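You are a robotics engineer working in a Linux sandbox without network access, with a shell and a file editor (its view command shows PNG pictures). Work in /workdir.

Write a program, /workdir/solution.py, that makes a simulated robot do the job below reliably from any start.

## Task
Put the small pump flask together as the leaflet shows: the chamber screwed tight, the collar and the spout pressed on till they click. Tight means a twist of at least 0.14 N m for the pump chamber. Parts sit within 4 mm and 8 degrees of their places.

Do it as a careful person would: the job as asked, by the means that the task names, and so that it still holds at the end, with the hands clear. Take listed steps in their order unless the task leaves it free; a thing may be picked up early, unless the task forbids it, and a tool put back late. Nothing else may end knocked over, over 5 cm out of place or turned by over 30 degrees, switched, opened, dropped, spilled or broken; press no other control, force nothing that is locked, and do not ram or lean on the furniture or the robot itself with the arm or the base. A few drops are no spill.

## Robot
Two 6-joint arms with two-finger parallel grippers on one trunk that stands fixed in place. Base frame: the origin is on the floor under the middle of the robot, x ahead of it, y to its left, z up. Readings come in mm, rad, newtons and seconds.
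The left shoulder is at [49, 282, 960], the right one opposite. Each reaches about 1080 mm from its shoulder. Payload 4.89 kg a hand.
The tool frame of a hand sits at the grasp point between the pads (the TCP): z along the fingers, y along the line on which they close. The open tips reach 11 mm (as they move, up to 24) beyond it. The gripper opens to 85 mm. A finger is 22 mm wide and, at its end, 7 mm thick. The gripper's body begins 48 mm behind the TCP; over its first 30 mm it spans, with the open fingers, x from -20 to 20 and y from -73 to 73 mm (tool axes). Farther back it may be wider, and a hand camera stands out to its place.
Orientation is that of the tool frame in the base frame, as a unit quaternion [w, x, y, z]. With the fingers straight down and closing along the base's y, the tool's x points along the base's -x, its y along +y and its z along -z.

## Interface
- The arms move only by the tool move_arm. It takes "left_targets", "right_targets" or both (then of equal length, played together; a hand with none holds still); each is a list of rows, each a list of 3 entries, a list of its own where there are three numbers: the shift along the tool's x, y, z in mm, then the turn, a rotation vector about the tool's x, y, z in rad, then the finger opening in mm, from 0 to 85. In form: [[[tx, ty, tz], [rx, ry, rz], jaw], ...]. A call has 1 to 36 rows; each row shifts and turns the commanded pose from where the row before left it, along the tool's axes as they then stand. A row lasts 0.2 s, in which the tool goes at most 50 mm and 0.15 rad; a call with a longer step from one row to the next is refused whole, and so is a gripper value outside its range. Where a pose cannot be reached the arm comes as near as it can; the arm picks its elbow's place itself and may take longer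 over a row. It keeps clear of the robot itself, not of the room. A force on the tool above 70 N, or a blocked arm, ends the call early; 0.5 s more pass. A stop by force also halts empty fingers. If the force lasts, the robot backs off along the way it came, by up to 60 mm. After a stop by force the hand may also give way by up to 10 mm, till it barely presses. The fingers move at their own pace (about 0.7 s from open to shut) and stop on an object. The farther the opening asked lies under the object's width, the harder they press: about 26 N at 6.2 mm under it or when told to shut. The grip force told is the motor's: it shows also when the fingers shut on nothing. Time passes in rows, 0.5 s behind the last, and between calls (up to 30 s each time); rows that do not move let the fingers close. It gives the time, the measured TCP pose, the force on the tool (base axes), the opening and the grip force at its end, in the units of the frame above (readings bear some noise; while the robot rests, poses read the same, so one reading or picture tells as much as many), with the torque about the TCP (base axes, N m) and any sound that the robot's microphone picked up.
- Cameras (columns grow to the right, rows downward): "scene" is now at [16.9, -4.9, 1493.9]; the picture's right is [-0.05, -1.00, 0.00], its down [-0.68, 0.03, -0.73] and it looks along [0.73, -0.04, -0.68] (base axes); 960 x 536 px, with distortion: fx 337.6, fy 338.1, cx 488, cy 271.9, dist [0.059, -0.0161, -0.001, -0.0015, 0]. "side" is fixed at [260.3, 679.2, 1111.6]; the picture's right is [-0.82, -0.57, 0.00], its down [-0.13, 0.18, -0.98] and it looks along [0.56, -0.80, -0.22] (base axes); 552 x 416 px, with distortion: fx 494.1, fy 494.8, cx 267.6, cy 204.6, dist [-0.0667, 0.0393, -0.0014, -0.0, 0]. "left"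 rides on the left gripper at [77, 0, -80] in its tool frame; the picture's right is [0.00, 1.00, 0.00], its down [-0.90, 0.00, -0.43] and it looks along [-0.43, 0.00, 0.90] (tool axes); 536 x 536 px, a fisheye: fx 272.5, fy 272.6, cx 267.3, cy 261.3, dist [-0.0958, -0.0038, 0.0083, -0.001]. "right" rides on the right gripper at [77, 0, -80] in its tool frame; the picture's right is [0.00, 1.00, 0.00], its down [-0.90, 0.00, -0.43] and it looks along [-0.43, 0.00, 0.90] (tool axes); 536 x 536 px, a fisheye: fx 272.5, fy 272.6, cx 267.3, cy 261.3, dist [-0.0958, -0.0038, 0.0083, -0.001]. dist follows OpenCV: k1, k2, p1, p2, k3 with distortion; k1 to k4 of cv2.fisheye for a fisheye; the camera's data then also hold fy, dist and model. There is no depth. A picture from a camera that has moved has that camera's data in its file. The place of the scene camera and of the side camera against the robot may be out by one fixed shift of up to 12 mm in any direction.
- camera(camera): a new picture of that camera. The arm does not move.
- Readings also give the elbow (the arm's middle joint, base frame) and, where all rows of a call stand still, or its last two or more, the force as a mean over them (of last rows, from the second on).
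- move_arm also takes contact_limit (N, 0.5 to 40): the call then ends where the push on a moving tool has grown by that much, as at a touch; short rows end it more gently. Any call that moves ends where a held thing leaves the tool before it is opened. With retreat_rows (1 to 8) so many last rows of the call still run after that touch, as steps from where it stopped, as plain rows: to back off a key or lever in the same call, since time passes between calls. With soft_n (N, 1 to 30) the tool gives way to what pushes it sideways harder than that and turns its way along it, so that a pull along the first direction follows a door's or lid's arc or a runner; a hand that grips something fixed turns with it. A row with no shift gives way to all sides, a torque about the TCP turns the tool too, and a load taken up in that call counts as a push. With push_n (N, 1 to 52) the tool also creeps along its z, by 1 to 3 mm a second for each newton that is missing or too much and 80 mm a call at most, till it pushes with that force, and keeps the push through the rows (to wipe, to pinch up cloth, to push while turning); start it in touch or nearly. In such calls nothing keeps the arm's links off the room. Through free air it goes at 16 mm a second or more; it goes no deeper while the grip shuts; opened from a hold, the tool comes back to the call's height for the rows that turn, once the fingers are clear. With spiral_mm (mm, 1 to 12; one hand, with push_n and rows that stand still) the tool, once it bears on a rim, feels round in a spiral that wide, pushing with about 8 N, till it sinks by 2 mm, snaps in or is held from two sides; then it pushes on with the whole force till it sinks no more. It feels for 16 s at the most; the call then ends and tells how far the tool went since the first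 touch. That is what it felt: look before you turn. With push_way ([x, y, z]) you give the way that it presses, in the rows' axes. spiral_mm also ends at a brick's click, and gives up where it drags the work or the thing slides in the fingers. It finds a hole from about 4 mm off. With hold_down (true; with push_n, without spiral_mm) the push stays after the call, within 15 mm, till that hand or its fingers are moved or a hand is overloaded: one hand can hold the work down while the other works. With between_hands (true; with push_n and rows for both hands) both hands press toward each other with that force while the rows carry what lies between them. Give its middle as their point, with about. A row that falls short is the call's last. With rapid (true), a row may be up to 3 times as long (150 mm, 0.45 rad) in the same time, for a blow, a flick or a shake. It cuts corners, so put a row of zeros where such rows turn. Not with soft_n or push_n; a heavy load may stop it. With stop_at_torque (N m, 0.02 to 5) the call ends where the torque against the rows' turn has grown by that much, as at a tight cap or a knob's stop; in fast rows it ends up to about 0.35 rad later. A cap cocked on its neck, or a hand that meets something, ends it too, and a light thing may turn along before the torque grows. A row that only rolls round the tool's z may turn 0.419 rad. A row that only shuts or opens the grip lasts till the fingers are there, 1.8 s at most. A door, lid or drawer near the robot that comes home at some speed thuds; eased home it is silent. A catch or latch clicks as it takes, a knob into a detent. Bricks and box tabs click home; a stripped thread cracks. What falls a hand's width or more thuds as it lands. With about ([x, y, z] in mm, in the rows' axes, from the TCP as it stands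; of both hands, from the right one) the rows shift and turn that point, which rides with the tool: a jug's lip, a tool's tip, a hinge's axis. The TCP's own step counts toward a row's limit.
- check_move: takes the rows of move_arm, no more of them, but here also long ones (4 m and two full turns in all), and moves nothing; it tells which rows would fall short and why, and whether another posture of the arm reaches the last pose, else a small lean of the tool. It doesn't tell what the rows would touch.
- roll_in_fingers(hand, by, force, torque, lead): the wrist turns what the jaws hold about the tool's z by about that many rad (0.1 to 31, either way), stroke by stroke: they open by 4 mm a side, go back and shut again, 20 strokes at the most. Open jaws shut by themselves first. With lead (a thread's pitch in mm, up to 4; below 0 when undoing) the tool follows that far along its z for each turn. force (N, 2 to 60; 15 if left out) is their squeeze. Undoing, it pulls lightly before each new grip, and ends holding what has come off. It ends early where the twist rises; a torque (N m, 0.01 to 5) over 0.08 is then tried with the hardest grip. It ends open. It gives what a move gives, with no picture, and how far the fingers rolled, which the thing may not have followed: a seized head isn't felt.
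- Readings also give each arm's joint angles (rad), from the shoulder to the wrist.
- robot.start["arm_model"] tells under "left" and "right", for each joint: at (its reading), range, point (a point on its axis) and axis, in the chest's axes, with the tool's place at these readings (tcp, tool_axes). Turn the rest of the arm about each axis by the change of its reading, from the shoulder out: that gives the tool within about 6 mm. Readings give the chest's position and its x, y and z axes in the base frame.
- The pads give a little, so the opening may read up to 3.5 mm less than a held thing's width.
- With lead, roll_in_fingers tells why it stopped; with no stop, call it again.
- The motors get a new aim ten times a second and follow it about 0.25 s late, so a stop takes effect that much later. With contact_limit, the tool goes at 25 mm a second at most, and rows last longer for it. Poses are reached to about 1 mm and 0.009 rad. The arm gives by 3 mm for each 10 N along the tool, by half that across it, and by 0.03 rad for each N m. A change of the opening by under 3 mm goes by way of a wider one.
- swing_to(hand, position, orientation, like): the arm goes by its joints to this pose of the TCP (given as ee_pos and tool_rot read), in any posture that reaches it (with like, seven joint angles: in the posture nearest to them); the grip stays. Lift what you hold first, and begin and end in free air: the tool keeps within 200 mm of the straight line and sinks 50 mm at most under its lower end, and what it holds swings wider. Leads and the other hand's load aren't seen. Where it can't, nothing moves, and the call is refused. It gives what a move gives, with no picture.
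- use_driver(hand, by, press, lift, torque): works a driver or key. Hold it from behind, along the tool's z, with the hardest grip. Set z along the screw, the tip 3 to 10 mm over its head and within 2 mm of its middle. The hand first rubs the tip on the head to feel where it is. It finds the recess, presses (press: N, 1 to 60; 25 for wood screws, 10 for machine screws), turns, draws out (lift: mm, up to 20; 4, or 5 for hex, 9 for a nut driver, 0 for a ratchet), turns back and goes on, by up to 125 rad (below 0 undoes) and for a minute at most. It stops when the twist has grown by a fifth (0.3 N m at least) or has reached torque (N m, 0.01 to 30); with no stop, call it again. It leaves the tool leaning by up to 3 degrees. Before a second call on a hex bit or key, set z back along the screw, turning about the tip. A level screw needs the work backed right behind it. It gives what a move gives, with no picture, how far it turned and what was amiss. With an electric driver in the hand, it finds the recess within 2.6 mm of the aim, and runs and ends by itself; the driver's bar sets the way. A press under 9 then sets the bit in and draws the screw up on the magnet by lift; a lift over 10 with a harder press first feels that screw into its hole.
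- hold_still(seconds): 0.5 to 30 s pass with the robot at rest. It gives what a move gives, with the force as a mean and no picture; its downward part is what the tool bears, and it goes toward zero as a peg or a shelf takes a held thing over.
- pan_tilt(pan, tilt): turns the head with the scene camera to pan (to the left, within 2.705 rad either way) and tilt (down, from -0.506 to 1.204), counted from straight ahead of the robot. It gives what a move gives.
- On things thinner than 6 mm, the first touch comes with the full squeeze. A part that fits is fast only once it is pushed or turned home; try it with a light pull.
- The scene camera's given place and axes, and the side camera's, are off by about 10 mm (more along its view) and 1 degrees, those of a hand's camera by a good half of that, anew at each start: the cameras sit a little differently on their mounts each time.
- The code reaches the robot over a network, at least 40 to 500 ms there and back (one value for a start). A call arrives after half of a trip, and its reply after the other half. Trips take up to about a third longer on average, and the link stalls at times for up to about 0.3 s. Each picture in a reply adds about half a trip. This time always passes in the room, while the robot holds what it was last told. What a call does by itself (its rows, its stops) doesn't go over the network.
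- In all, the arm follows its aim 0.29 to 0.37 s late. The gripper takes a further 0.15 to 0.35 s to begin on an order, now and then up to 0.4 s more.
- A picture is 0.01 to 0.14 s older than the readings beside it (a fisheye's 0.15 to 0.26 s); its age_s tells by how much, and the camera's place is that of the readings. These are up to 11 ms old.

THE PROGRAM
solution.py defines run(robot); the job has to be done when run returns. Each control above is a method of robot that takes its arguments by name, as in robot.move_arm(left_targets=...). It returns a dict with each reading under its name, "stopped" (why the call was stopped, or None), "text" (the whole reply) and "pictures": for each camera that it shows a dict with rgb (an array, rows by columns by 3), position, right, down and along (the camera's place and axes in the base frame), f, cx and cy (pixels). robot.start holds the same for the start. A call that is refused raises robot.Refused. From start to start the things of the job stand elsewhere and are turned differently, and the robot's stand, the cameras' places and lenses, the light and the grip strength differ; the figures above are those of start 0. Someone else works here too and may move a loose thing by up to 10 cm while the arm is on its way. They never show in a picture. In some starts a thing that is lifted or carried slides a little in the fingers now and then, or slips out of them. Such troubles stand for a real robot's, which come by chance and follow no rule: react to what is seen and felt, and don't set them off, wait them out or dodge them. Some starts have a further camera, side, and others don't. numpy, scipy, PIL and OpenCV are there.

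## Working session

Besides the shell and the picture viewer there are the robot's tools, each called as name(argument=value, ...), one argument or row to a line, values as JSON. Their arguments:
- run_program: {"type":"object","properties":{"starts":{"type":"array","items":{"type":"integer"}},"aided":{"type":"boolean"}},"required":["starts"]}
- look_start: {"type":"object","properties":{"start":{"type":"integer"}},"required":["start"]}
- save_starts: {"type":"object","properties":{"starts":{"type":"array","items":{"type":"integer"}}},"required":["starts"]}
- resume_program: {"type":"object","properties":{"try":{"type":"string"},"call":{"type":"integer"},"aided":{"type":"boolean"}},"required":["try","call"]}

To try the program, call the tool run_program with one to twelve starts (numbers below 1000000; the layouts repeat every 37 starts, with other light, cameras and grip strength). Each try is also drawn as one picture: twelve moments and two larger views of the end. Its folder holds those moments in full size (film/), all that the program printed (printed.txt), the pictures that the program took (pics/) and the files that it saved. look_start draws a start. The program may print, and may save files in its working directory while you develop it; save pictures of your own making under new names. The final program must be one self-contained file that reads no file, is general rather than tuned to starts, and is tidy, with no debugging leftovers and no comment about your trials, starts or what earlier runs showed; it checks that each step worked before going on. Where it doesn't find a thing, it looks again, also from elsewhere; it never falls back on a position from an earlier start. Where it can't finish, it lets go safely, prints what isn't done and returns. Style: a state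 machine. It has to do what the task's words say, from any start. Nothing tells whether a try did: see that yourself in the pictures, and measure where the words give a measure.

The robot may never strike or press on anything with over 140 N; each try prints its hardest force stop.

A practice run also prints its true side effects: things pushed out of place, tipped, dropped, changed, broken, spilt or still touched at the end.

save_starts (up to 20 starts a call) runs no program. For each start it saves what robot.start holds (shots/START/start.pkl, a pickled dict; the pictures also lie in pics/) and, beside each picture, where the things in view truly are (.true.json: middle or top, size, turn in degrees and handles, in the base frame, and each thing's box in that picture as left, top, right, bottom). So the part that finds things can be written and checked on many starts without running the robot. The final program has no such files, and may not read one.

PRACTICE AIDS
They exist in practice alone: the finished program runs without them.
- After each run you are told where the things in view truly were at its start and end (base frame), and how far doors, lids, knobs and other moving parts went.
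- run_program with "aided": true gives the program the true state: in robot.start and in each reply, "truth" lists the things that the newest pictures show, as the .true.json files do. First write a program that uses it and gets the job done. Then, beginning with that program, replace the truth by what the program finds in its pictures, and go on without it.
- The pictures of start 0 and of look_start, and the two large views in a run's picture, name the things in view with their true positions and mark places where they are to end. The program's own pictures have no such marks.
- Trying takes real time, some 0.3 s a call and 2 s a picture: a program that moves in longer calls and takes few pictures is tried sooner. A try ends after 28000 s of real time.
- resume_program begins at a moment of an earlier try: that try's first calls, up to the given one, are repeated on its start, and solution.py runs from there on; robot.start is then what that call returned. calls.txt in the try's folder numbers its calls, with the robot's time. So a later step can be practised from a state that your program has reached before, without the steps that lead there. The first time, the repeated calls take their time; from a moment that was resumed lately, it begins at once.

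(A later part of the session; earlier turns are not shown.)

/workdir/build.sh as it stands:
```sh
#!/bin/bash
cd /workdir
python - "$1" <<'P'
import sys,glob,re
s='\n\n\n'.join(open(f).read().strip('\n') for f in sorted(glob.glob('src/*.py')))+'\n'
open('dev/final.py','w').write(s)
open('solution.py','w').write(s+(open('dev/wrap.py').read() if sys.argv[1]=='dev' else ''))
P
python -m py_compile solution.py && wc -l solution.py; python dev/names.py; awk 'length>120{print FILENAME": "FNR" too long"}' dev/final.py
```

run_program(
  starts=[59,34,61,62,63,64,68,69,70,71,72,73],
  aided=false,
)

```text
start 59: the program ran to its end; ended at 1389 s after 566 calls; force stops 0; side effects: none; picture: runs/040_start59/film.png
truly, at the start (base frame, mm): small pump flask middle [830.0, -5.0, 817.0], turned -91.0 degrees; neck gasket middle [710.0, 115.0, 747.0], turned -100.0 degrees; short siphon middle [830.0, 219.0, 827.0], turned -110.0 degrees; air valve middle [737.0, 204.0, 756.0], turned -79.0 degrees; pump spring middle [713.0, -128.0, 757.0], turned -122.0 degrees; pump bellows middle [810.0, -121.0, 760.0], turned -91.0 degrees; red plunger middle [771.0, -216.0, 752.0], turned -121.0 degrees; pump chamber middle [845.0, 119.0, 764.0], turned -91.0 degrees; top collar middle [891.0, -199.0, 751.0], turned -98.0 degrees; flask spout middle [736.0, 29.0, 751.0], turned -167.0 degrees; wooden valve holder middle [737.0, 204.0, 748.0], turned -79.0 degrees; wooden siphon holder middle [830.0, 219.0, 770.0], turned -110.0 degrees
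truly, at the end (base frame, mm): small pump flask middle [831.0, -6.0, 817.0], turned -100.0 degrees; neck gasket middle [834.0, 12.0, 891.0], turned -114.0 degrees; short siphon middle [833.0, 12.0, 843.0], turned -134.0 degrees; air valve middle [746.0, 196.0, 756.0], turned -147.0 degrees; pump spring middle [713.0, -128.0, 757.0], turned -122.0 degrees; pump bellows middle [810.0, -121.0, 760.0], turned -91.0 degrees; red plunger middle [771.0, -216.0, 752.0], turned -121.0 degrees; pump chamber middle [834.0, 12.0, 907.0], turned 110.0 degrees; top collar middle [891.0, -199.0, 751.0], turned -98.0 degrees; flask spout middle [736.0, 29.0, 751.0], turned -167.0 degrees; wooden valve holder middle [746.0, 195.0, 748.0], turned -82.0 degrees; new seal middle [780.0, 440.0, 744.0], turned 180.0 degrees; black thumb nut middle [745.0, 530.0, 747.0], turned 180.0 degrees; wooden siphon holder middle [829.0, 219.0, 770.0], turned -110.0 degrees
valve: the hand met something on its way
valve: it has moved
valve: it slipped out of the fingers
valve: the arm was stopped on its way
valve: it does not lie where it was looked for
valve: it is not on the flask
valve: it does not lie where it was looked for
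valve: it is not on the flask
valve: it does not lie where it was looked for
valve: it is not on the flask
valve: it does not lie where it was looked for
valve: it is not on the flask
valve: it does not lie where it was looked for
valve: it is not on the flask
valve: it does not lie where it was looked for
valve: it is not on the flask
valve: it does not lie where it was looked for
valve: it is not on the flask
valve: it does not lie where it was looked for
valve: it is not on the flask
valve: it does not lie where it was looked for
Not fitted: valve, spring, bellows, plunger, collar, spout

start 34: the program ran to its end; ended at 761 s after 336 calls; force stops 0; side effects: none; picture: runs/040_start34/film.png
truly, at the start (base frame, mm): small pump flask middle [907.0, -26.0, 817.0], turned -91.0 degrees; neck gasket middle [693.0, 13.0, 747.0], turned -105.0 degrees; short siphon middle [862.0, 227.0, 827.0], turned -119.0 degrees; air valve middle [724.0, 200.0, 756.0], turned -113.0 degrees; pump spring middle [819.0, -230.0, 757.0], turned -103.0 degrees; pump bellows middle [781.0, -55.0, 760.0], turned -86.0 degrees; red plunger middle [739.0, -196.0, 752.0], turned -86.0 degrees; pump chamber middle [854.0, 96.0, 764.0], turned -90.0 degrees; top collar middle [891.0, -182.0, 751.0], turned -63.0 degrees; flask spout middle [684.0, -66.0, 751.0], turned -164.0 degrees; wooden valve holder middle [724.0, 200.0, 748.0], turned -113.0 degrees
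truly, at the end (base frame, mm): small pump flask middle [895.0, -29.0, 817.0], turned -137.0 degrees; neck gasket middle [909.0, -17.0, 891.0], turned -129.0 degrees; short siphon middle [909.0, -16.0, 843.0], turned -178.0 degrees; air valve middle [909.0, -16.0, 916.0], turned -122.0 degrees; pump spring middle [909.0, -16.0, 924.0], turned -91.0 degrees; pump bellows middle [910.0, -16.0, 926.0], turned -87.0 degrees; red plunger middle [910.0, -16.0, 954.0], turned -78.0 degrees; pump chamber middle [909.0, -17.0, 907.0], turned 42.0 degrees; top collar middle [909.0, -17.0, 943.0], turned -70.0 degrees; flask spout middle [866.0, 31.0, 891.0], turned -139.0 degrees; wooden valve holder middle [724.0, 200.0, 748.0], turned -113.0 degrees; new seal middle [780.0, 440.0, 744.0], turned 180.0 degrees; black thumb nut middle [745.0, 530.0, 747.0], turned 180.0 degrees; wooden siphon holder middle [861.0, 226.0, 770.0], turned -119.0 degrees
The flask is together.

start 61: the program ran to its end; ended at 752 s after 356 calls; force stops 0; side effects: none; picture: runs/040_start61/film.png
truly, at the start (base frame, mm): small pump flask middle [832.0, -11.0, 817.0], turned -82.0 degrees; neck gasket middle [737.0, 118.0, 747.0], turned -117.0 degrees; short siphon middle [891.0, 276.0, 827.0], turned -114.0 degrees; air valve middle [731.0, 190.0, 756.0], turned -78.0 degrees; pump spring middle [754.0, -138.0, 757.0], turned -96.0 degrees; pump bellows middle [831.0, -187.0, 760.0], turned -88.0 degrees; red plunger middle [722.0, -215.0, 752.0], turned -67.0 degrees; pump chamber middle [827.0, 163.0, 764.0], turned -77.0 degrees; top collar middle [919.0, -143.0, 751.0], turned -94.0 degrees; flask spout middle [700.0, -17.0, 751.0], turned 155.0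 degrees; wooden valve holder middle [731.0, 190.0, 748.0], turned -78.0 degrees; wooden siphon holder middle [891.0, 276.0, 770.0], turned -114.0 degrees; new seal middle [780.0, 440.0, 744.0], turned 180.0 degrees
truly, at the end (base frame, mm): small pump flask middle [832.0, -12.0, 817.0], turned -82.0 degrees; neck gasket middle [830.0, 7.0, 891.0], turned -59.0 degrees; short siphon middle [830.0, 6.0, 843.0], turned -134.0 degrees; air valve middle [830.0, 6.0, 916.0], turned -87.0 degrees; pump spring middle [829.0, 7.0, 924.0], turned -89.0 degrees; pump bellows middle [830.0, 7.0, 926.0], turned -74.0 degrees; red plunger middle [830.0, 7.0, 954.0], turned -54.0 degrees; pump chamber middle [830.0, 7.0, 907.0], turned 99.0 degrees; top collar middle [830.0, 7.0, 943.0], turned -113.0 degrees; flask spout middle [766.0, -2.0, 891.0], turned -83.0 degrees; wooden valve holder middle [731.0, 190.0, 748.0], turned -78.0 degrees; new seal middle [780.0, 440.0, 744.0], turned 180.0 degrees; black thumb nut middle [745.0, 530.0, 747.0], turned 180.0 degrees; wooden siphon holder middle [891.0, 276.0, 770.0], turned -114.0 degrees
gasket: the fingers did not get hold of it
The flask is together.

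start 62: the program ran to its end; ended at 1013 s after 389 calls; force stops 0; side effects: none; picture: runs/040_start62/film.png
truly, at the start (base frame, mm): small pump flask middle [837.0, -19.0, 817.0], turned -87.0 degrees; neck gasket middle [716.0, 131.0, 747.0], turned -111.0 degrees; short siphon middle [841.0, 278.0, 827.0], turned -85.0 degrees; air valve middle [827.0, 185.0, 756.0], turned -72.0 degrees; pump spring middle [721.0, -105.0, 757.0], turned -76.0 degrees; pump bellows middle [863.0, -142.0, 760.0], turned -60.0 degrees; red plunger middle [733.0, -221.0, 752.0], turned -56.0 degrees; pump chamber middle [812.0, 112.0, 764.0], turned -82.0 degrees; top collar middle [962.0, -190.0, 751.0], turned -69.0 degrees; flask spout middle [719.0, 15.0, 751.0], turned -178.0 degrees; wooden valve holder middle [827.0, 185.0, 748.0], turned -72.0 degrees; wooden siphon holder middle [841.0, 278.0, 770.0], turned -85.0 degrees; new seal middle [780.0, 440.0, 744.0], turned 180.0 degrees
truly, at the end (base frame, mm): small pump flask middle [838.0, -18.0, 817.0], turned -85.0 degrees; neck gasket middle [836.0, 1.0, 891.0], turned -114.0 degrees; short siphon middle [836.0, 1.0, 843.0], turned -101.0 degrees; air valve middle [836.0, 1.0, 916.0], turned -83.0 degrees; pump spring middle [837.0, 0.0, 924.0], turned -73.0 degrees; pump bellows middle [837.0, 0.0, 926.0], turned -50.0 degrees; red plunger middle [836.0, 0.0, 954.0], turned -44.0 degrees; pump chamber middle [836.0, 0.0, 907.0], turned 145.0 degrees; top collar middle [836.0, 0.0, 943.0], turned -70.0 degrees; flask spout middle [773.0, -5.0, 891.0], turned -87.0 degrees; new seal middle [780.0, 440.0, 744.0], turned 180.0 degrees; wooden siphon holder middle [841.0, 278.0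, 770.0], turned -85.0 degrees; black thumb nut middle [745.0, 530.0, 747.0], turned 180.0 degrees; wooden valve holder middle [827.0, 185.0, 748.0], turned -72.0 degrees
spout: the spout is not where it was
spout: it lies farther off
spout: it has moved
The flask is together.

start 63: the program ran to its end; ended at 663 s after 313 calls; force stops 0; side effects: none; picture: runs/040_start63/film.png
truly, at the start (base frame, mm): small pump flask middle [866.0, -14.0, 817.0], turned -97.0 degrees; neck gasket middle [731.0, 85.0, 747.0], turned -93.0 degrees; short siphon middle [819.0, 239.0, 827.0], turned -91.0 degrees; air valve middle [705.0, 227.0, 756.0], turned -101.0 degrees; pump spring middle [720.0, -121.0, 757.0], turned -83.0 degrees; pump bellows middle [796.0, -174.0, 760.0], turned -100.0 degrees; red plunger middle [723.0, -217.0, 752.0], turned -95.0 degrees; pump chamber middle [830.0, 121.0, 764.0], turned -87.0 degrees; top collar middle [924.0, -166.0, 751.0], turned -74.0 degrees; flask spout middle [698.0, -52.0, 751.0], turned -166.0 degrees; wooden valve holder middle [705.0, 227.0, 748.0], turned -101.0 degrees
truly, at the end (base frame, mm): small pump flask middle [861.0, -16.0, 817.0], turned -105.0 degrees; neck gasket middle [866.0, 2.0, 891.0], turned -105.0 degrees; short siphon middle [866.0, 2.0, 843.0], turned -110.0 degrees; air valve middle [866.0, 3.0, 916.0], turned -110.0 degrees; pump spring middle [866.0, 1.0, 924.0], turned -78.0 degrees; pump bellows middle [867.0, 2.0, 926.0], turned -91.0 degrees; red plunger middle [867.0, 1.0, 954.0], turned -83.0 degrees; pump chamber middle [866.0, 1.0, 907.0], turned 83.0 degrees; top collar middle [866.0, 1.0, 943.0], turned -75.0 degrees; flask spout middle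 [805.0, 19.0, 891.0], turned -108.0 degrees; wooden valve holder middle [705.0, 227.0, 748.0], turned -101.0 degrees; new seal middle [780.0, 440.0, 744.0], turned 180.0 degrees; wooden siphon holder middle [820.0, 239.0, 770.0], turned -91.0 degrees; black thumb nut middle [745.0, 530.0, 747.0], turned 180.0 degrees
The flask is together.

start 64: the program ran to its end; ended at 806 s after 358 calls; force stops 0; side effects: none; picture: runs/040_start64/film.png
truly, at the start (base frame, mm): small pump flask middle [858.0, -5.0, 817.0], turned -85.0 degrees; neck gasket middle [755.0, 155.0, 747.0], turned -105.0 degrees; short siphon middle [894.0, 250.0, 827.0], turned -93.0 degrees; air valve middle [712.0, 251.0, 756.0], turned -63.0 degrees; pump spring middle [687.0, -113.0, 757.0], turned -81.0 degrees; pump bellows middle [789.0, -127.0, 760.0], turned -86.0 degrees; red plunger middle [718.0, -212.0, 752.0], turned -60.0 degrees; pump chamber middle [887.0, 142.0, 764.0], turned -85.0 degrees; top collar middle [906.0, -160.0, 751.0], turned -60.0 degrees; flask spout middle [743.0, -48.0, 751.0], turned 174.0 degrees; wooden valve holder middle [712.0, 251.0, 748.0], turned -63.0 degrees
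truly, at the end (base frame, mm): small pump flask middle [858.0, -5.0, 817.0], turned -88.0 degrees; neck gasket middle [857.0, 13.0, 891.0], turned -112.0 degrees; short siphon middle [857.0, 13.0, 843.0], turned -105.0 degrees; air valve middle [857.0, 13.0, 916.0], turned -76.0 degrees; pump spring middle [858.0, 13.0, 924.0], turned -73.0 degrees; pump bellows middle [857.0, 14.0, 926.0], turned -79.0 degrees; red plunger middle [857.0, 14.0, 954.0], turned -50.0 degrees; pump chamber middle [857.0, 13.0, 907.0], turned 106.0 degrees; top collar middle [857.0, 13.0, 943.0], turned -49.0 degrees; flask spout middle [793.0, 10.0, 891.0], turned -86.0 degrees; wooden valve holder middle [712.0, 251.0, 748.0], turned -63.0 degrees; new seal middle [780.0, 440.0, 744.0], turned 180.0 degrees; black thumb nut middle [745.0, 530.0, 747.0], turned 180.0 degrees; wooden siphon holder middle [894.0, 250.0, 770.0], turned -93.0 degrees
spring: the fingers did not get hold of it
The flask is together.

start 68: the program ran to its end; ended at 1095 s after 456 calls; force stops 0; side effects: none; picture: runs/040_start68/film.png
truly, at the start (base frame, mm): small pump flask middle [811.0, -2.0, 817.0], turned -90.0 degrees; neck gasket middle [751.0, 181.0, 747.0], turned -79.0 degrees; short siphon middle [863.0, 235.0, 827.0], turned -118.0 degrees; air valve middle [759.0, 265.0, 756.0], turned -58.0 degrees; pump spring middle [696.0, -88.0, 757.0], turned -97.0 degrees; pump bellows middle [811.0, -131.0, 760.0], turned -82.0 degrees; red plunger middle [755.0, -225.0, 752.0], turned -109.0 degrees; pump chamber middle [857.0, 138.0, 764.0], turned -87.0 degrees; top collar middle [836.0, -215.0, 751.0], turned -104.0 degrees; flask spout middle [705.0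, -26.0, 751.0], turned -140.0 degrees; wooden valve holder middle [759.0, 265.0, 748.0], turned -58.0 degrees; wooden siphon holder middle [863.0, 235.0, 770.0], turned -118.0 degrees; new seal middle [780.0, 440.0, 744.0], turned 180.0 degrees; black thumb nut middle [745.0, 530.0, 747.0], turned 180.0 degrees; brass ring nut middle [920.0, 380.0, 746.0], turned 180.0 degrees
truly, at the end (base frame, mm): small pump flask middle [810.0, -2.0, 817.0], turned -83.0 degrees; neck gasket middle [808.0, 16.0, 891.0], turned -54.0 degrees; short siphon middle [808.0, 16.0, 843.0], turned -128.0 degrees; air valve middle [809.0, 16.0, 916.0], turned -75.0 degrees; pump spring middle [808.0, 16.0, 924.0], turned -95.0 degrees; pump bellows middle [808.0, 16.0, 926.0], turned -71.0 degrees; red plunger middle [808.0, 16.0, 954.0], turned -95.0 degrees; pump chamber middle [808.0, 16.0, 907.0], turned 128.0 degrees; top collar middle [808.0, 16.0, 943.0], turned -88.0 degrees; flask spout middle [744.0, 10.0, 891.0], turned -86.0 degrees; wooden valve holder middle [759.0, 265.0, 748.0], turned -58.0 degrees; new seal middle [780.0, 440.0, 744.0], turned 180.0 degrees; black thumb nut middle [745.0, 530.0, 747.0], turned 180.0 degrees; wooden siphon holder middle [863.0, 235.0, 770.0], turned -118.0 degrees
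valve: it slipped out of the fingers
valve: it lies farther off
valve: it did not go in
valve: it did not go in
The flask is together.

start 69: the program ran to its end; ended at 650 s after 312 calls; force stops 0; side effects: none; picture: runs/040_start69/film.png
truly, at the start (base frame, mm): small pump flask middle [851.0, -3.0, 817.0], turned -78.0 degrees; neck gasket middle [732.0, 117.0, 747.0], turned -120.0 degrees; short siphon middle [910.0, 175.0, 827.0], turned -90.0 degrees; air valve middle [808.0, 269.0, 756.0], turned -94.0 degrees; pump spring middle [735.0, -57.0, 757.0], turned -93.0 degrees; pump bellows middle [841.0, -183.0, 760.0], turned -111.0 degrees; red plunger middle [747.0, -224.0, 752.0], turned -103.0 degrees; pump chamber middle [821.0, 168.0, 764.0], turned -105.0 degrees; top collar middle [938.0, -202.0, 751.0], turned -92.0 degrees; flask spout middle [705.0, 21.0, 751.0], turned 160.0 degrees; wooden valve holder middle [808.0, 269.0, 748.0], turned -94.0 degrees; wooden siphon holder middle [909.0, 175.0, 770.0], turned -90.0 degrees; new seal middle [780.0, 440.0, 744.0], turned 180.0 degrees
truly, at the end (base frame, mm): small pump flask middle [850.0, -2.0, 817.0], turned -86.0 degrees; neck gasket middle [848.0, 16.0, 891.0], turned -131.0 degrees; short siphon middle [849.0, 17.0, 843.0], turned -108.0 degrees; air valve middle [849.0, 16.0, 916.0], turned -109.0 degrees; pump spring middle [849.0, 16.0, 924.0], turned -92.0 degrees; pump bellows middle [848.0, 16.0, 926.0], turned -99.0 degrees; red plunger middle [849.0, 16.0, 954.0], turned -90.0 degrees; pump chamber middle [848.0, 16.0, 907.0], turned 62.0 degrees; top collar middle [848.0, 16.0, 943.0], turned -77.0 degrees; flask spout middle [785.0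, 12.0, 891.0], turned -87.0 degrees; new seal middle [780.0, 440.0, 744.0], turned 180.0 degrees; wooden valve holder middle [808.0, 269.0, 748.0], turned -94.0 degrees; black thumb nut middle [745.0, 530.0, 747.0], turned 180.0 degrees
The flask is together.

start 70: the program ran to its end; ended at 1369 s after 487 calls; force stops 0; side effects: none; picture: runs/040_start70/film.png
truly, at the start (base frame, mm): small pump flask middle [898.0, -21.0, 817.0], turned -93.0 degrees; neck gasket middle [703.0, 22.0, 747.0], turned -111.0 degrees; short siphon middle [840.0, 260.0, 827.0], turned -116.0 degrees; air valve middle [806.0, 167.0, 756.0], turned -60.0 degrees; pump spring middle [825.0, -148.0, 757.0], turned -101.0 degrees; pump bellows middle [898.0, -158.0, 760.0], turned -56.0 degrees; red plunger middle [707.0, -202.0, 752.0], turned -65.0 degrees; pump chamber middle [930.0, 147.0, 764.0], turned -93.0 degrees; top collar middle [802.0, -220.0, 751.0], turned -67.0 degrees; flask spout middle [788.0, 43.0, 751.0], turned 173.0 degrees; wooden valve holder middle [806.0, 167.0, 748.0], turned -60.0 degrees
truly, at the end (base frame, mm): small pump flask middle [894.0, -19.0, 817.0], turned -103.0 degrees; neck gasket middle [899.0, -1.0, 891.0], turned -115.0 degrees; short siphon middle [899.0, -1.0, 843.0], turned -141.0 degrees; air valve middle [899.0, -1.0, 916.0], turned 74.0 degrees; pump spring middle [899.0, -1.0, 924.0], turned -109.0 degrees; pump bellows middle [899.0, -1.0, 926.0], turned -62.0 degrees; red plunger middle [898.0, -1.0, 954.0], turned -56.0 degrees; pump chamber middle [898.0, -1.0, 907.0], turned 68.0 degrees; top collar middle [898.0, -1.0, 943.0], turned -55.0 degrees; flask spout middle [836.0, 14.0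, 891.0], turned -104.0 degrees; new seal middle [780.0, 440.0, 744.0], turned 180.0 degrees; wooden siphon holder middle [840.0, 261.0, 770.0], turned -116.0 degrees; black thumb nut middle [745.0, 530.0, 747.0], turned 180.0 degrees; wooden valve holder middle [807.0, 169.0, 748.0], turned -60.0 degrees
valve: it slipped out of the fingers
valve: it lies farther off
valve: it did not go in
valve: it did not go in
valve: it did not go in
valve: it did not go in
valve: it did not go in
spout: the flask has moved
The flask is together.

start 71: the program ran to its end; ended at 720 s after 329 calls; force stops 0; side effects: none; picture: runs/040_start71/film.png
truly, at the start (base frame, mm): small pump flask middle [907.0, -26.0, 817.0], turned -91.0 degrees; neck gasket middle [693.0, 13.0, 747.0], turned -105.0 degrees; short siphon middle [862.0, 227.0, 827.0], turned -119.0 degrees; air valve middle [724.0, 200.0, 756.0], turned -113.0 degrees; pump spring middle [819.0, -230.0, 757.0], turned -103.0 degrees; pump bellows middle [781.0, -55.0, 760.0], turned -86.0 degrees; red plunger middle [739.0, -196.0, 752.0], turned -86.0 degrees; pump chamber middle [854.0, 96.0, 764.0], turned -90.0 degrees; top collar middle [891.0, -182.0, 751.0], turned -63.0 degrees; flask spout middle [684.0, -66.0, 751.0], turned -164.0 degrees; wooden valve holder middle [724.0, 200.0, 748.0], turned -113.0 degrees; wooden siphon holder middle [862.0, 227.0, 770.0], turned -119.0 degrees; new seal middle [780.0, 440.0, 744.0], turned 180.0 degrees
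truly, at the end (base frame, mm): small pump flask middle [905.0, -23.0, 817.0], turned -96.0 degrees; neck gasket middle [907.0, -5.0, 891.0], turned -89.0 degrees; short siphon middle [907.0, -5.0, 843.0], turned -138.0 degrees; air valve middle [906.0, -5.0, 916.0], turned -124.0 degrees; pump spring middle [907.0, -5.0, 924.0], turned -96.0 degrees; pump bellows middle [907.0, -5.0, 926.0], turned -86.0 degrees; red plunger middle [907.0, -4.0, 954.0], turned -78.0 degrees; pump chamber middle [907.0, -5.0, 907.0], turned 81.0 degrees; top collar middle [907.0, -5.0, 943.0], turned -53.0 degrees; flask spout middle [844.0, 2.0, 891.0], turned -95.0 degrees; wooden valve holder middle [724.0, 200.0, 748.0], turned -113.0 degrees; new seal middle [780.0, 440.0, 744.0], turned 180.0 degrees; black thumb nut middle [745.0, 530.0, 747.0], turned 180.0 degrees; wooden siphon holder middle [862.0, 226.0, 770.0], turned -119.0 degrees
The flask is together.

start 72: the program ran to its end; ended at 689 s after 338 calls; force stops 0; side effects: none; picture: runs/040_start72/film.png
truly, at the start (base frame, mm): small pump flask middle [904.0, 5.0, 817.0], turned -94.0 degrees; neck gasket middle [711.0, 70.0, 747.0], turned -93.0 degrees; short siphon middle [870.0, 271.0, 827.0], turned -124.0 degrees; air valve middle [766.0, 265.0, 756.0], turned -67.0 degrees; pump spring middle [686.0, -9.0, 757.0], turned -115.0 degrees; pump bellows middle [809.0, -127.0, 760.0], turned -89.0 degrees; red plunger middle [736.0, -209.0, 752.0], turned -115.0 degrees; pump chamber middle [870.0, 171.0, 764.0], turned -90.0 degrees; top collar middle [934.0, -158.0, 751.0], turned -66.0 degrees; flask spout middle [780.0, -52.0, 751.0], turned -175.0 degrees; wooden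 valve holder middle [766.0, 265.0, 748.0], turned -67.0 degrees
truly, at the end (base frame, mm): small pump flask middle [896.0, 8.0, 817.0], turned -112.0 degrees; neck gasket middle [902.0, 25.0, 891.0], turned -108.0 degrees; short siphon middle [903.0, 25.0, 843.0], turned -156.0 degrees; air valve middle [902.0, 25.0, 916.0], turned -81.0 degrees; pump spring middle [902.0, 25.0, 924.0], turned -107.0 degrees; pump bellows middle [902.0, 25.0, 926.0], turned -90.0 degrees; red plunger middle [902.0, 25.0, 954.0], turned -106.0 degrees; pump chamber middle [902.0, 25.0, 907.0], turned 70.0 degrees; top collar middle [902.0, 25.0, 943.0], turned -55.0 degrees; flask spout middle [843.0, 48.0, 891.0], turned -109.0 degrees; wooden valve holder middle [766.0, 268.0, 748.0], turned -67.0 degrees; new seal middle [780.0, 440.0, 744.0], turned 180.0 degrees; black thumb nut middle [745.0, 530.0, 747.0], turned 180.0 degrees; wooden siphon holder middle [870.0, 271.0, 770.0], turned -124.0 degrees
bellows: the fingers did not get hold of it
The flask is together.

start 73: the program ran to its end; ended at 670 s after 312 calls; force stops 0; side effects: none; picture: runs/040_start73/film.png
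truly, at the start (base frame, mm): small pump flask middle [832.0, -15.0, 817.0], turned -98.0 degrees; neck gasket middle [717.0, 80.0, 747.0], turned -78.0 degrees; short siphon middle [847.0, 256.0, 827.0], turned -56.0 degrees; air valve middle [724.0, 192.0, 756.0], turned -106.0 degrees; pump spring middle [853.0, -229.0, 757.0], turned -80.0 degrees; pump bellows middle [832.0, -148.0, 760.0], turned -89.0 degrees; red plunger middle [756.0, -210.0, 752.0], turned -104.0 degrees; pump chamber middle [866.0, 140.0, 764.0], turned -94.0 degrees; top collar middle [920.0, -208.0, 751.0], turned -78.0 degrees; flask spout middle [710.0, -70.0, 751.0], turned 170.0 degrees; wooden valve holder middle [724.0, 192.0, 748.0], turned -106.0 degrees
truly, at the end (base frame, mm): small pump flask middle [830.0, -14.0, 817.0], turned -101.0 degrees; neck gasket middle [833.0, 4.0, 891.0], turned -83.0 degrees; short siphon middle [833.0, 4.0, 843.0], turned -72.0 degrees; air valve middle [833.0, 3.0, 916.0], turned -115.0 degrees; pump spring middle [834.0, 4.0, 924.0], turned -66.0 degrees; pump bellows middle [833.0, 4.0, 926.0], turned -81.0 degrees; red plunger middle [833.0, 4.0, 954.0], turned -94.0 degrees; pump chamber middle [834.0, 4.0, 907.0], turned 79.0 degrees; top collar middle [834.0, 4.0, 943.0], turned -65.0 degrees; flask spout middle [771.0, 15.0, 891.0], turned -99.0 degrees; wooden valve holder middle [724.0, 192.0, 748.0], turned -106.0 degrees; new seal middle [780.0, 440.0, 744.0], turned 180.0 degrees; black thumb nut middle [745.0, 530.0, 747.0], turned 180.0 degrees; wooden siphon holder middle [847.0, 256.0, 770.0], turned -56.0 degrees
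The flask is together.
```

```bash
cd /workdir; wc -l solution.py; cmp solution.py dev/sol_v40.py && echo same; ls; ls -d */ | head -50
```

```text
1676 solution.py
same
__pycache__
build.sh
dev
falls.sh
pics
res.sh
runs
shots
solution.py
src
src_v17
src_v19
src_v21
src_v23
src_v27
src_v28
src_v29
src_v32
src_v34
src_v37
src_v38
src_v39
src_v40
start0
v
__pycache__/
dev/
pics/
runs/
shots/
src/
src_v17/
src_v19/
src_v21/
src_v23/
src_v27/
src_v28/
src_v29/
src_v32/
src_v34/
src_v37/
src_v38/
src_v39/
src_v40/
start0/
v/
```

```bash
cd /workdir; python -m py_compile solution.py && echo compiles; grep -nE "open\(|imwrite|imread|pickle|np\.(load|save)|truth|DEBUG|TODO|os\.|json" solution.py; echo "-- comments on trials:"; grep -niE "trial|earlier run|start [0-9]|batch" solution.py; echo "-- prints:"; grep -n "print(" solution.py; echo; sed -n 1,40p solution.py; ls runs | tail -14
```

```text
compiles
-- comments on trials:
573:        def misses(trial):
575:                                   for (view, thing, _), (points, normals, edge, _) in zip(scene(trial), targets)])
-- prints:
353:    def footprint(self):
1194:                print(f"{self.part.name}: {trouble}" if self.to_do else trouble)
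1201:        print("Not fitted: " + ", ".join(part.name for part in self.to_do) if self.to_do else "The flask is together.")
1636:            print(f"{part.name}: it is not on the flask")

"""Puts the small pump flask together, part by part, in the order of its leaflet.

The things are found by matching their outlines in the pictures of the hand cameras, which
are first calibrated on the things themselves. Lengths are in mm and angles in degrees.
"""
import copy
import itertools
import math
import re
from dataclasses import dataclass, field, replace
from functools import cached_property, lru_cache

import cv2
import numpy as np
from scipy.optimize import least_squares
from scipy.spatial.transform import Rotation

UP = np.array([0.0, 0.0, 1.0])
HALO = np.array([(math.cos(angle), math.sin(angle), 0) for angle in np.radians(range(0, 360, 24))])

# The room: this job's end of the table, as far as things are laid out on it and as far as the arms reach.
TABLE_X, TABLE_Y, TABLE_Z = (640.0, 1010.0), (-290.0, 358.0), 740.0
WITHIN_REACH_X, WITHIN_REACH_Y = (640.0, 1100.0), (-290.0, 490.0)

# The arms: where the left one starts, the lengths in its wrist, and how far its two long links reach.
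SHOULDER = np.array([60.0, 420.0, 960.0])
WRIST_ASIDE, WRIST_LINK, WRIST_TO_TCP, FULL_STRETCH = 134.0, 100.0, 242.0, 814.0

# The hands. A mount is the shift and turn by which a camera sits otherwise than stated.
CAMERA_ON_TOOL = np.array([77.0, 0.0, -80.0])
CAMERA_AXES = np.array([[0.0, -0.9023, -0.4311], [1.0, 0.0, 0.0], [0.0, -0.4311, 0.9023]])
MOUNT_SPREAD = np.array([6.0, 6.0, 6.0, 0.5, 0.5, 0.5])
WIDE_OPEN = 85.0
PAD_WIDTH = 22.0
HEADROOM = 35.0

# Poses of the left hand (x, y, least z, yaw, pitch); the right hand's are their mirror images.
PARKING = (600, 330, 1060, 0, 10)
LOOKOUTS = (((740, 235, 1050, 0, 0), (810, 170, 960, 60, 5), (800, 145, 960, -20, 20), (810, 105, 960, -90, 5)),
            ((760, 60, 1020, -20, 0), (850, 230, 990, -70, 10), (730, 170, 960, 30, 0), (930, 220, 1000, 0, 40)))
039_start66
039_start67
040_start34
040_start59
040_start61
040_start62
040_start63
040_start64
040_start68
040_start69
040_start70
040_start71
040_start72
040_start73
```

```bash
cd /workdir; tail -150 solution.py
```

```text
        self.step.setbacks += 1
        self.step.spot = self.things[self.part.name].heart
        if self.step.setbacks > self.MOST_SETBACKS:
            return self.give_up
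        return self.examine if self.step.astray else self.approach

    def aim(self):
        """Lowers the part to just over its place, and lines it up from a close look."""
        arm, height = self.arm, self.part.entry + 6
        aside = (15, 0, 0) if self.part.name == "spout" else (0, 0, 0)
        self.travel(*self.pose_over(height, aside))
        arm.creep(*self.pose_over(height, aside))
        arm.creep(*self.pose_over(height), step=2)
        self.confirm_load_and_flask()
        arm.creep(*self.pose_over(height - 3), step=1)
        return self.insert

    def insert(self):
        """Lowers the part till it bears, and feels for the opening if that is too high or it has to click."""
        arm, part = self.arm, self.part

        def gap():
            return arm.held.place[2] - TABLE_Z - part.bears

        def push(force, feels_round):
            spiral = {"spiral_mm": 5 if self.plan.insertions > 1 else 3} if feels_round else {}
            arm.stay(push_n=force, push_way=(-UP @ arm.axes).tolist(), **spiral)

        self.step.astray, self.step.spot = False, None
        self.plan.insertions += 1
        if not arm.move(arm.tcp + self.destination(part.seat - 9).place - arm.held.place, step=1.2, contact_limit=4):
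            raise Setback("it found nothing to sit on")
        must_click, before = part.fastening == "click", math.inf
        while gap() < before - 2:
            before = gap()
            for how in FIRM_PUSHES if must_click else LIGHT_PUSHES:
                if not self.fast if must_click else gap() > 2.5:
                    push(*how)
        if must_click and self.fast:
            push(*FIRM_PUSHES[-1])
        elif gap() > part.doubt:
            raise Setback("it did not go in")
        return self.screw if part.fastening == "screw" else self.release

    def screw(self):
        """Turns the chamber home in strokes as wide as the arm can make, till the twist rises."""
        arm, part, axis = self.arm, self.part, self.flask.place
        middle = swung(arm.tcp, arm.axes, axis, arm.ahead(axis) - tool_yaw(arm.axes))
        stroke = next((angle for angle in (120, 90, 60)
                       if arm.can_reach([swung(*middle, axis, end) for end in (angle / 2, 0, -angle / 2)])), 40)
        place, axes = swung(*middle, axis, stroke / 2)
        offset = place - axis
        for done in range(0, MOST_TURNING, stroke):
            arm.let_go(WIDE_OPEN)
            self.confirm("flask", arm.look(), keep_yaw=True, others=[self.destination(part.seat)])
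            if math.dist(axis, self.flask.place) > 7:   # if it is nearer, the fingers draw it to the axis
                axis = self.flask.place
            sunk = min(THREAD_PITCH * done / 360, part.bears - part.seat)
            arm.move(axis + offset - sunk * UP, axes)
            arm.move(axis + offset - sunk * UP, axes, rest=1)
            arm.grip(part.width)
            arm.move(arm.tcp - 3 * UP, step=2, rest=1)
            poses = [swung(arm.tcp - THREAD_PITCH * angle / 360 * UP, arm.axes, axis, -angle)
                     for angle in range(5, stroke + 1, 5)]
            if (arm.follow(poses, stop_at_torque=0.14) or arm.twist(axis) > LEAST_TWIST) and self.tighten(axis):
                return self.release
        raise Setback("it does not come tight")

    def tighten(self, axis):
        """Presses down so that the flask stays put and turns on in small steps; tells whether the twist came."""
        arm, twists = self.arm, [0.0, 0.0]
        for angle in (0, *[-2] * 8):
            place, axes = swung(arm.tcp, arm.axes, axis, angle)
            arm.move(place + (arm.force - 12 * UP) * (0.15, 0.15, 0.45), axes, step=3, rest=2)
            twists.append(arm.twist(axis))
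            if np.mean(twists[-2:]) > AIMED_TWIST or min(twists[-3:]) > LEAST_TWIST:
                break
        self.step.tight = np.mean(twists[-2:]) > LEAST_TWIST
        arm.move(arm.tcp + 0.45 * max(arm.force[2], 0) * UP, step=3)
        return self.step.tight

    def release(self):
        arm = self.arm
        arm.let_go(arm.opening + 9)
        arm.move(arm.tcp + 50 * UP, step=8, rest=2)
        return self.check

    def inspect(self):
        """Goes to look for the part on the flask."""
        goal = self.destination(self.part.seat)
        self.arm.jaw = WIDE_OPEN
        self.travel(goal.place + (self.part.bite + 70) * UP, tool_axes(self.arm.ahead(goal.place), 25))
        return self.check

    def check(self):
        """Sees that the part has stayed in its place, and goes on to the next."""
        part, view = self.part, self.arm.look()
        self.confirm("flask", view, keep_yaw=part.fastening != "screw", others=[self.destination(part.seat)])
        seated = self.destination(part.seat)
        found, score = search([view], seated, around(seated.heart, 10, 1), [self.flask])
        least = LEAST_SCORE[part.name] * (1.4 if self.step.astray else 1)
        if not (self.fast and score > 0.6 * least if part.fastening else
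                score > least and not found.differs(seated, 4)):
            raised = max(map(self.destination, np.arange(part.seat, part.bears + 10)),
                         key=lambda pose: score_of([view], pose, [self.flask]))
            found, score = search([view], raised, around(raised.heart, 10, 1), [self.flask])
            if score > least * (1 + len(self.step.failed) / 4) and not found.differs(raised, 12, 30):
                self.things[part.name] = found
                raise Setback("it is not home")
            print(f"{part.name}: it is not on the flask")
            self.step.astray = True
            return self.survey
        if seated.shape.is_round:
            self.flask_shape = self.flask_shape.topped(seated.shape, part.seat)
            self.note("flask", replace(self.flask, shape=self.flask_shape))
        self.to_do.pop(0)
        self.sounds.clear()
        self.step = Progress()
        return self.approach if self.to_do else self.finish

    def recover(self):
        """Gets the hand out of where it is, and takes up the step again from where it can."""
        arm, name = self.arm, self.part.name
        if arm.jaw == 0 and not arm.load:
            arm.let_go(arm.opening + 9)
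        if arm.move(arm.tcp + 45 * UP, step=3, contact_limit=8) and arm.load:
            return self.release
        if "flask" not in self.things:
            return self.survey
        if arm.load:
            return self.carry
        if name in self.things and self.on_flask(self.things[name]):
            return self.approach
        if self.step.spot is not None:
            return self.examine
        return self.inspect if self.step.origin else self.survey

    def give_up(self):
        """Puts back what the hand holds."""
        if self.arm.load:
            self.put_down(self.step.origin)
        self.arm.let_go(self.arm.opening + 9)
        return self.finish

    def finish(self):
        self.park()


def run(robot):
    Job(robot).run()
```

```bash
cd /workdir; cat res.sh; ls runs/040_start61; for s in 34 59 61 62 63 64 68 69 70 71 72 73; do echo "== $s"; tail -n 12 runs/040_start$s/printed.txt; done
```

```text
#!/bin/bash
# res.sh RUN CALL STATE [STOP_AT]
cd /workdir; ./build.sh dev
python - "$@" <<'P'
import sys,pickle
run,call,state=sys.argv[1:4]
b=pickle.load(open(f'runs/{run}/snaps.pickle','rb'))[int(call),state]
open('solution.py','a').write(f'\nRESUME = {(state,b)!r}\n'+(f'STOP_AT = {sys.argv[4]!r}\n' if len(sys.argv)>4 else ''))
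P
calls.txt
film
film.png
pics
printed.txt
solution.py
== 34
The flask is together.
== 59
valve: it does not lie where it was looked for
valve: it is not on the flask
valve: it does not lie where it was looked for
valve: it is not on the flask
valve: it does not lie where it was looked for
valve: it is not on the flask
valve: it does not lie where it was looked for
valve: it is not on the flask
valve: it does not lie where it was looked for
valve: it is not on the flask
valve: it does not lie where it was looked for
Not fitted: valve, spring, bellows, plunger, collar, spout
== 61
gasket: the fingers did not get hold of it
The flask is together.
== 62
spout: the spout is not where it was
spout: it lies farther off
spout: it has moved
The flask is together.
== 63
The flask is together.
== 64
spring: the fingers did not get hold of it
The flask is together.
== 68
valve: it slipped out of the fingers
valve: it lies farther off
valve: it did not go in
valve: it did not go in
The flask is together.
== 69
The flask is together.
== 70
valve: it slipped out of the fingers
valve: it lies farther off
valve: it did not go in
valve: it did not go in
valve: it did not go in
valve: it did not go in
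valve: it did not go in
spout: the flask has moved
The flask is together.
== 71
The flask is together.
== 72
bellows: the fingers did not get hold of it
The flask is together.
== 73
The flask is together.
```

```bash
cd /workdir; for d in runs/040_start*; do cmp -s solution.py $d/solution.py && echo "$d same" || echo "$d DIFFERS"; done
```

```text
runs/040_start34 same
runs/040_start59 same
runs/040_start61 same
runs/040_start62 same
runs/040_start63 same
runs/040_start64 same
runs/040_start68 same
runs/040_start69 same
runs/040_start70 same
runs/040_start71 same
runs/040_start72 same
runs/040_start73 same
```

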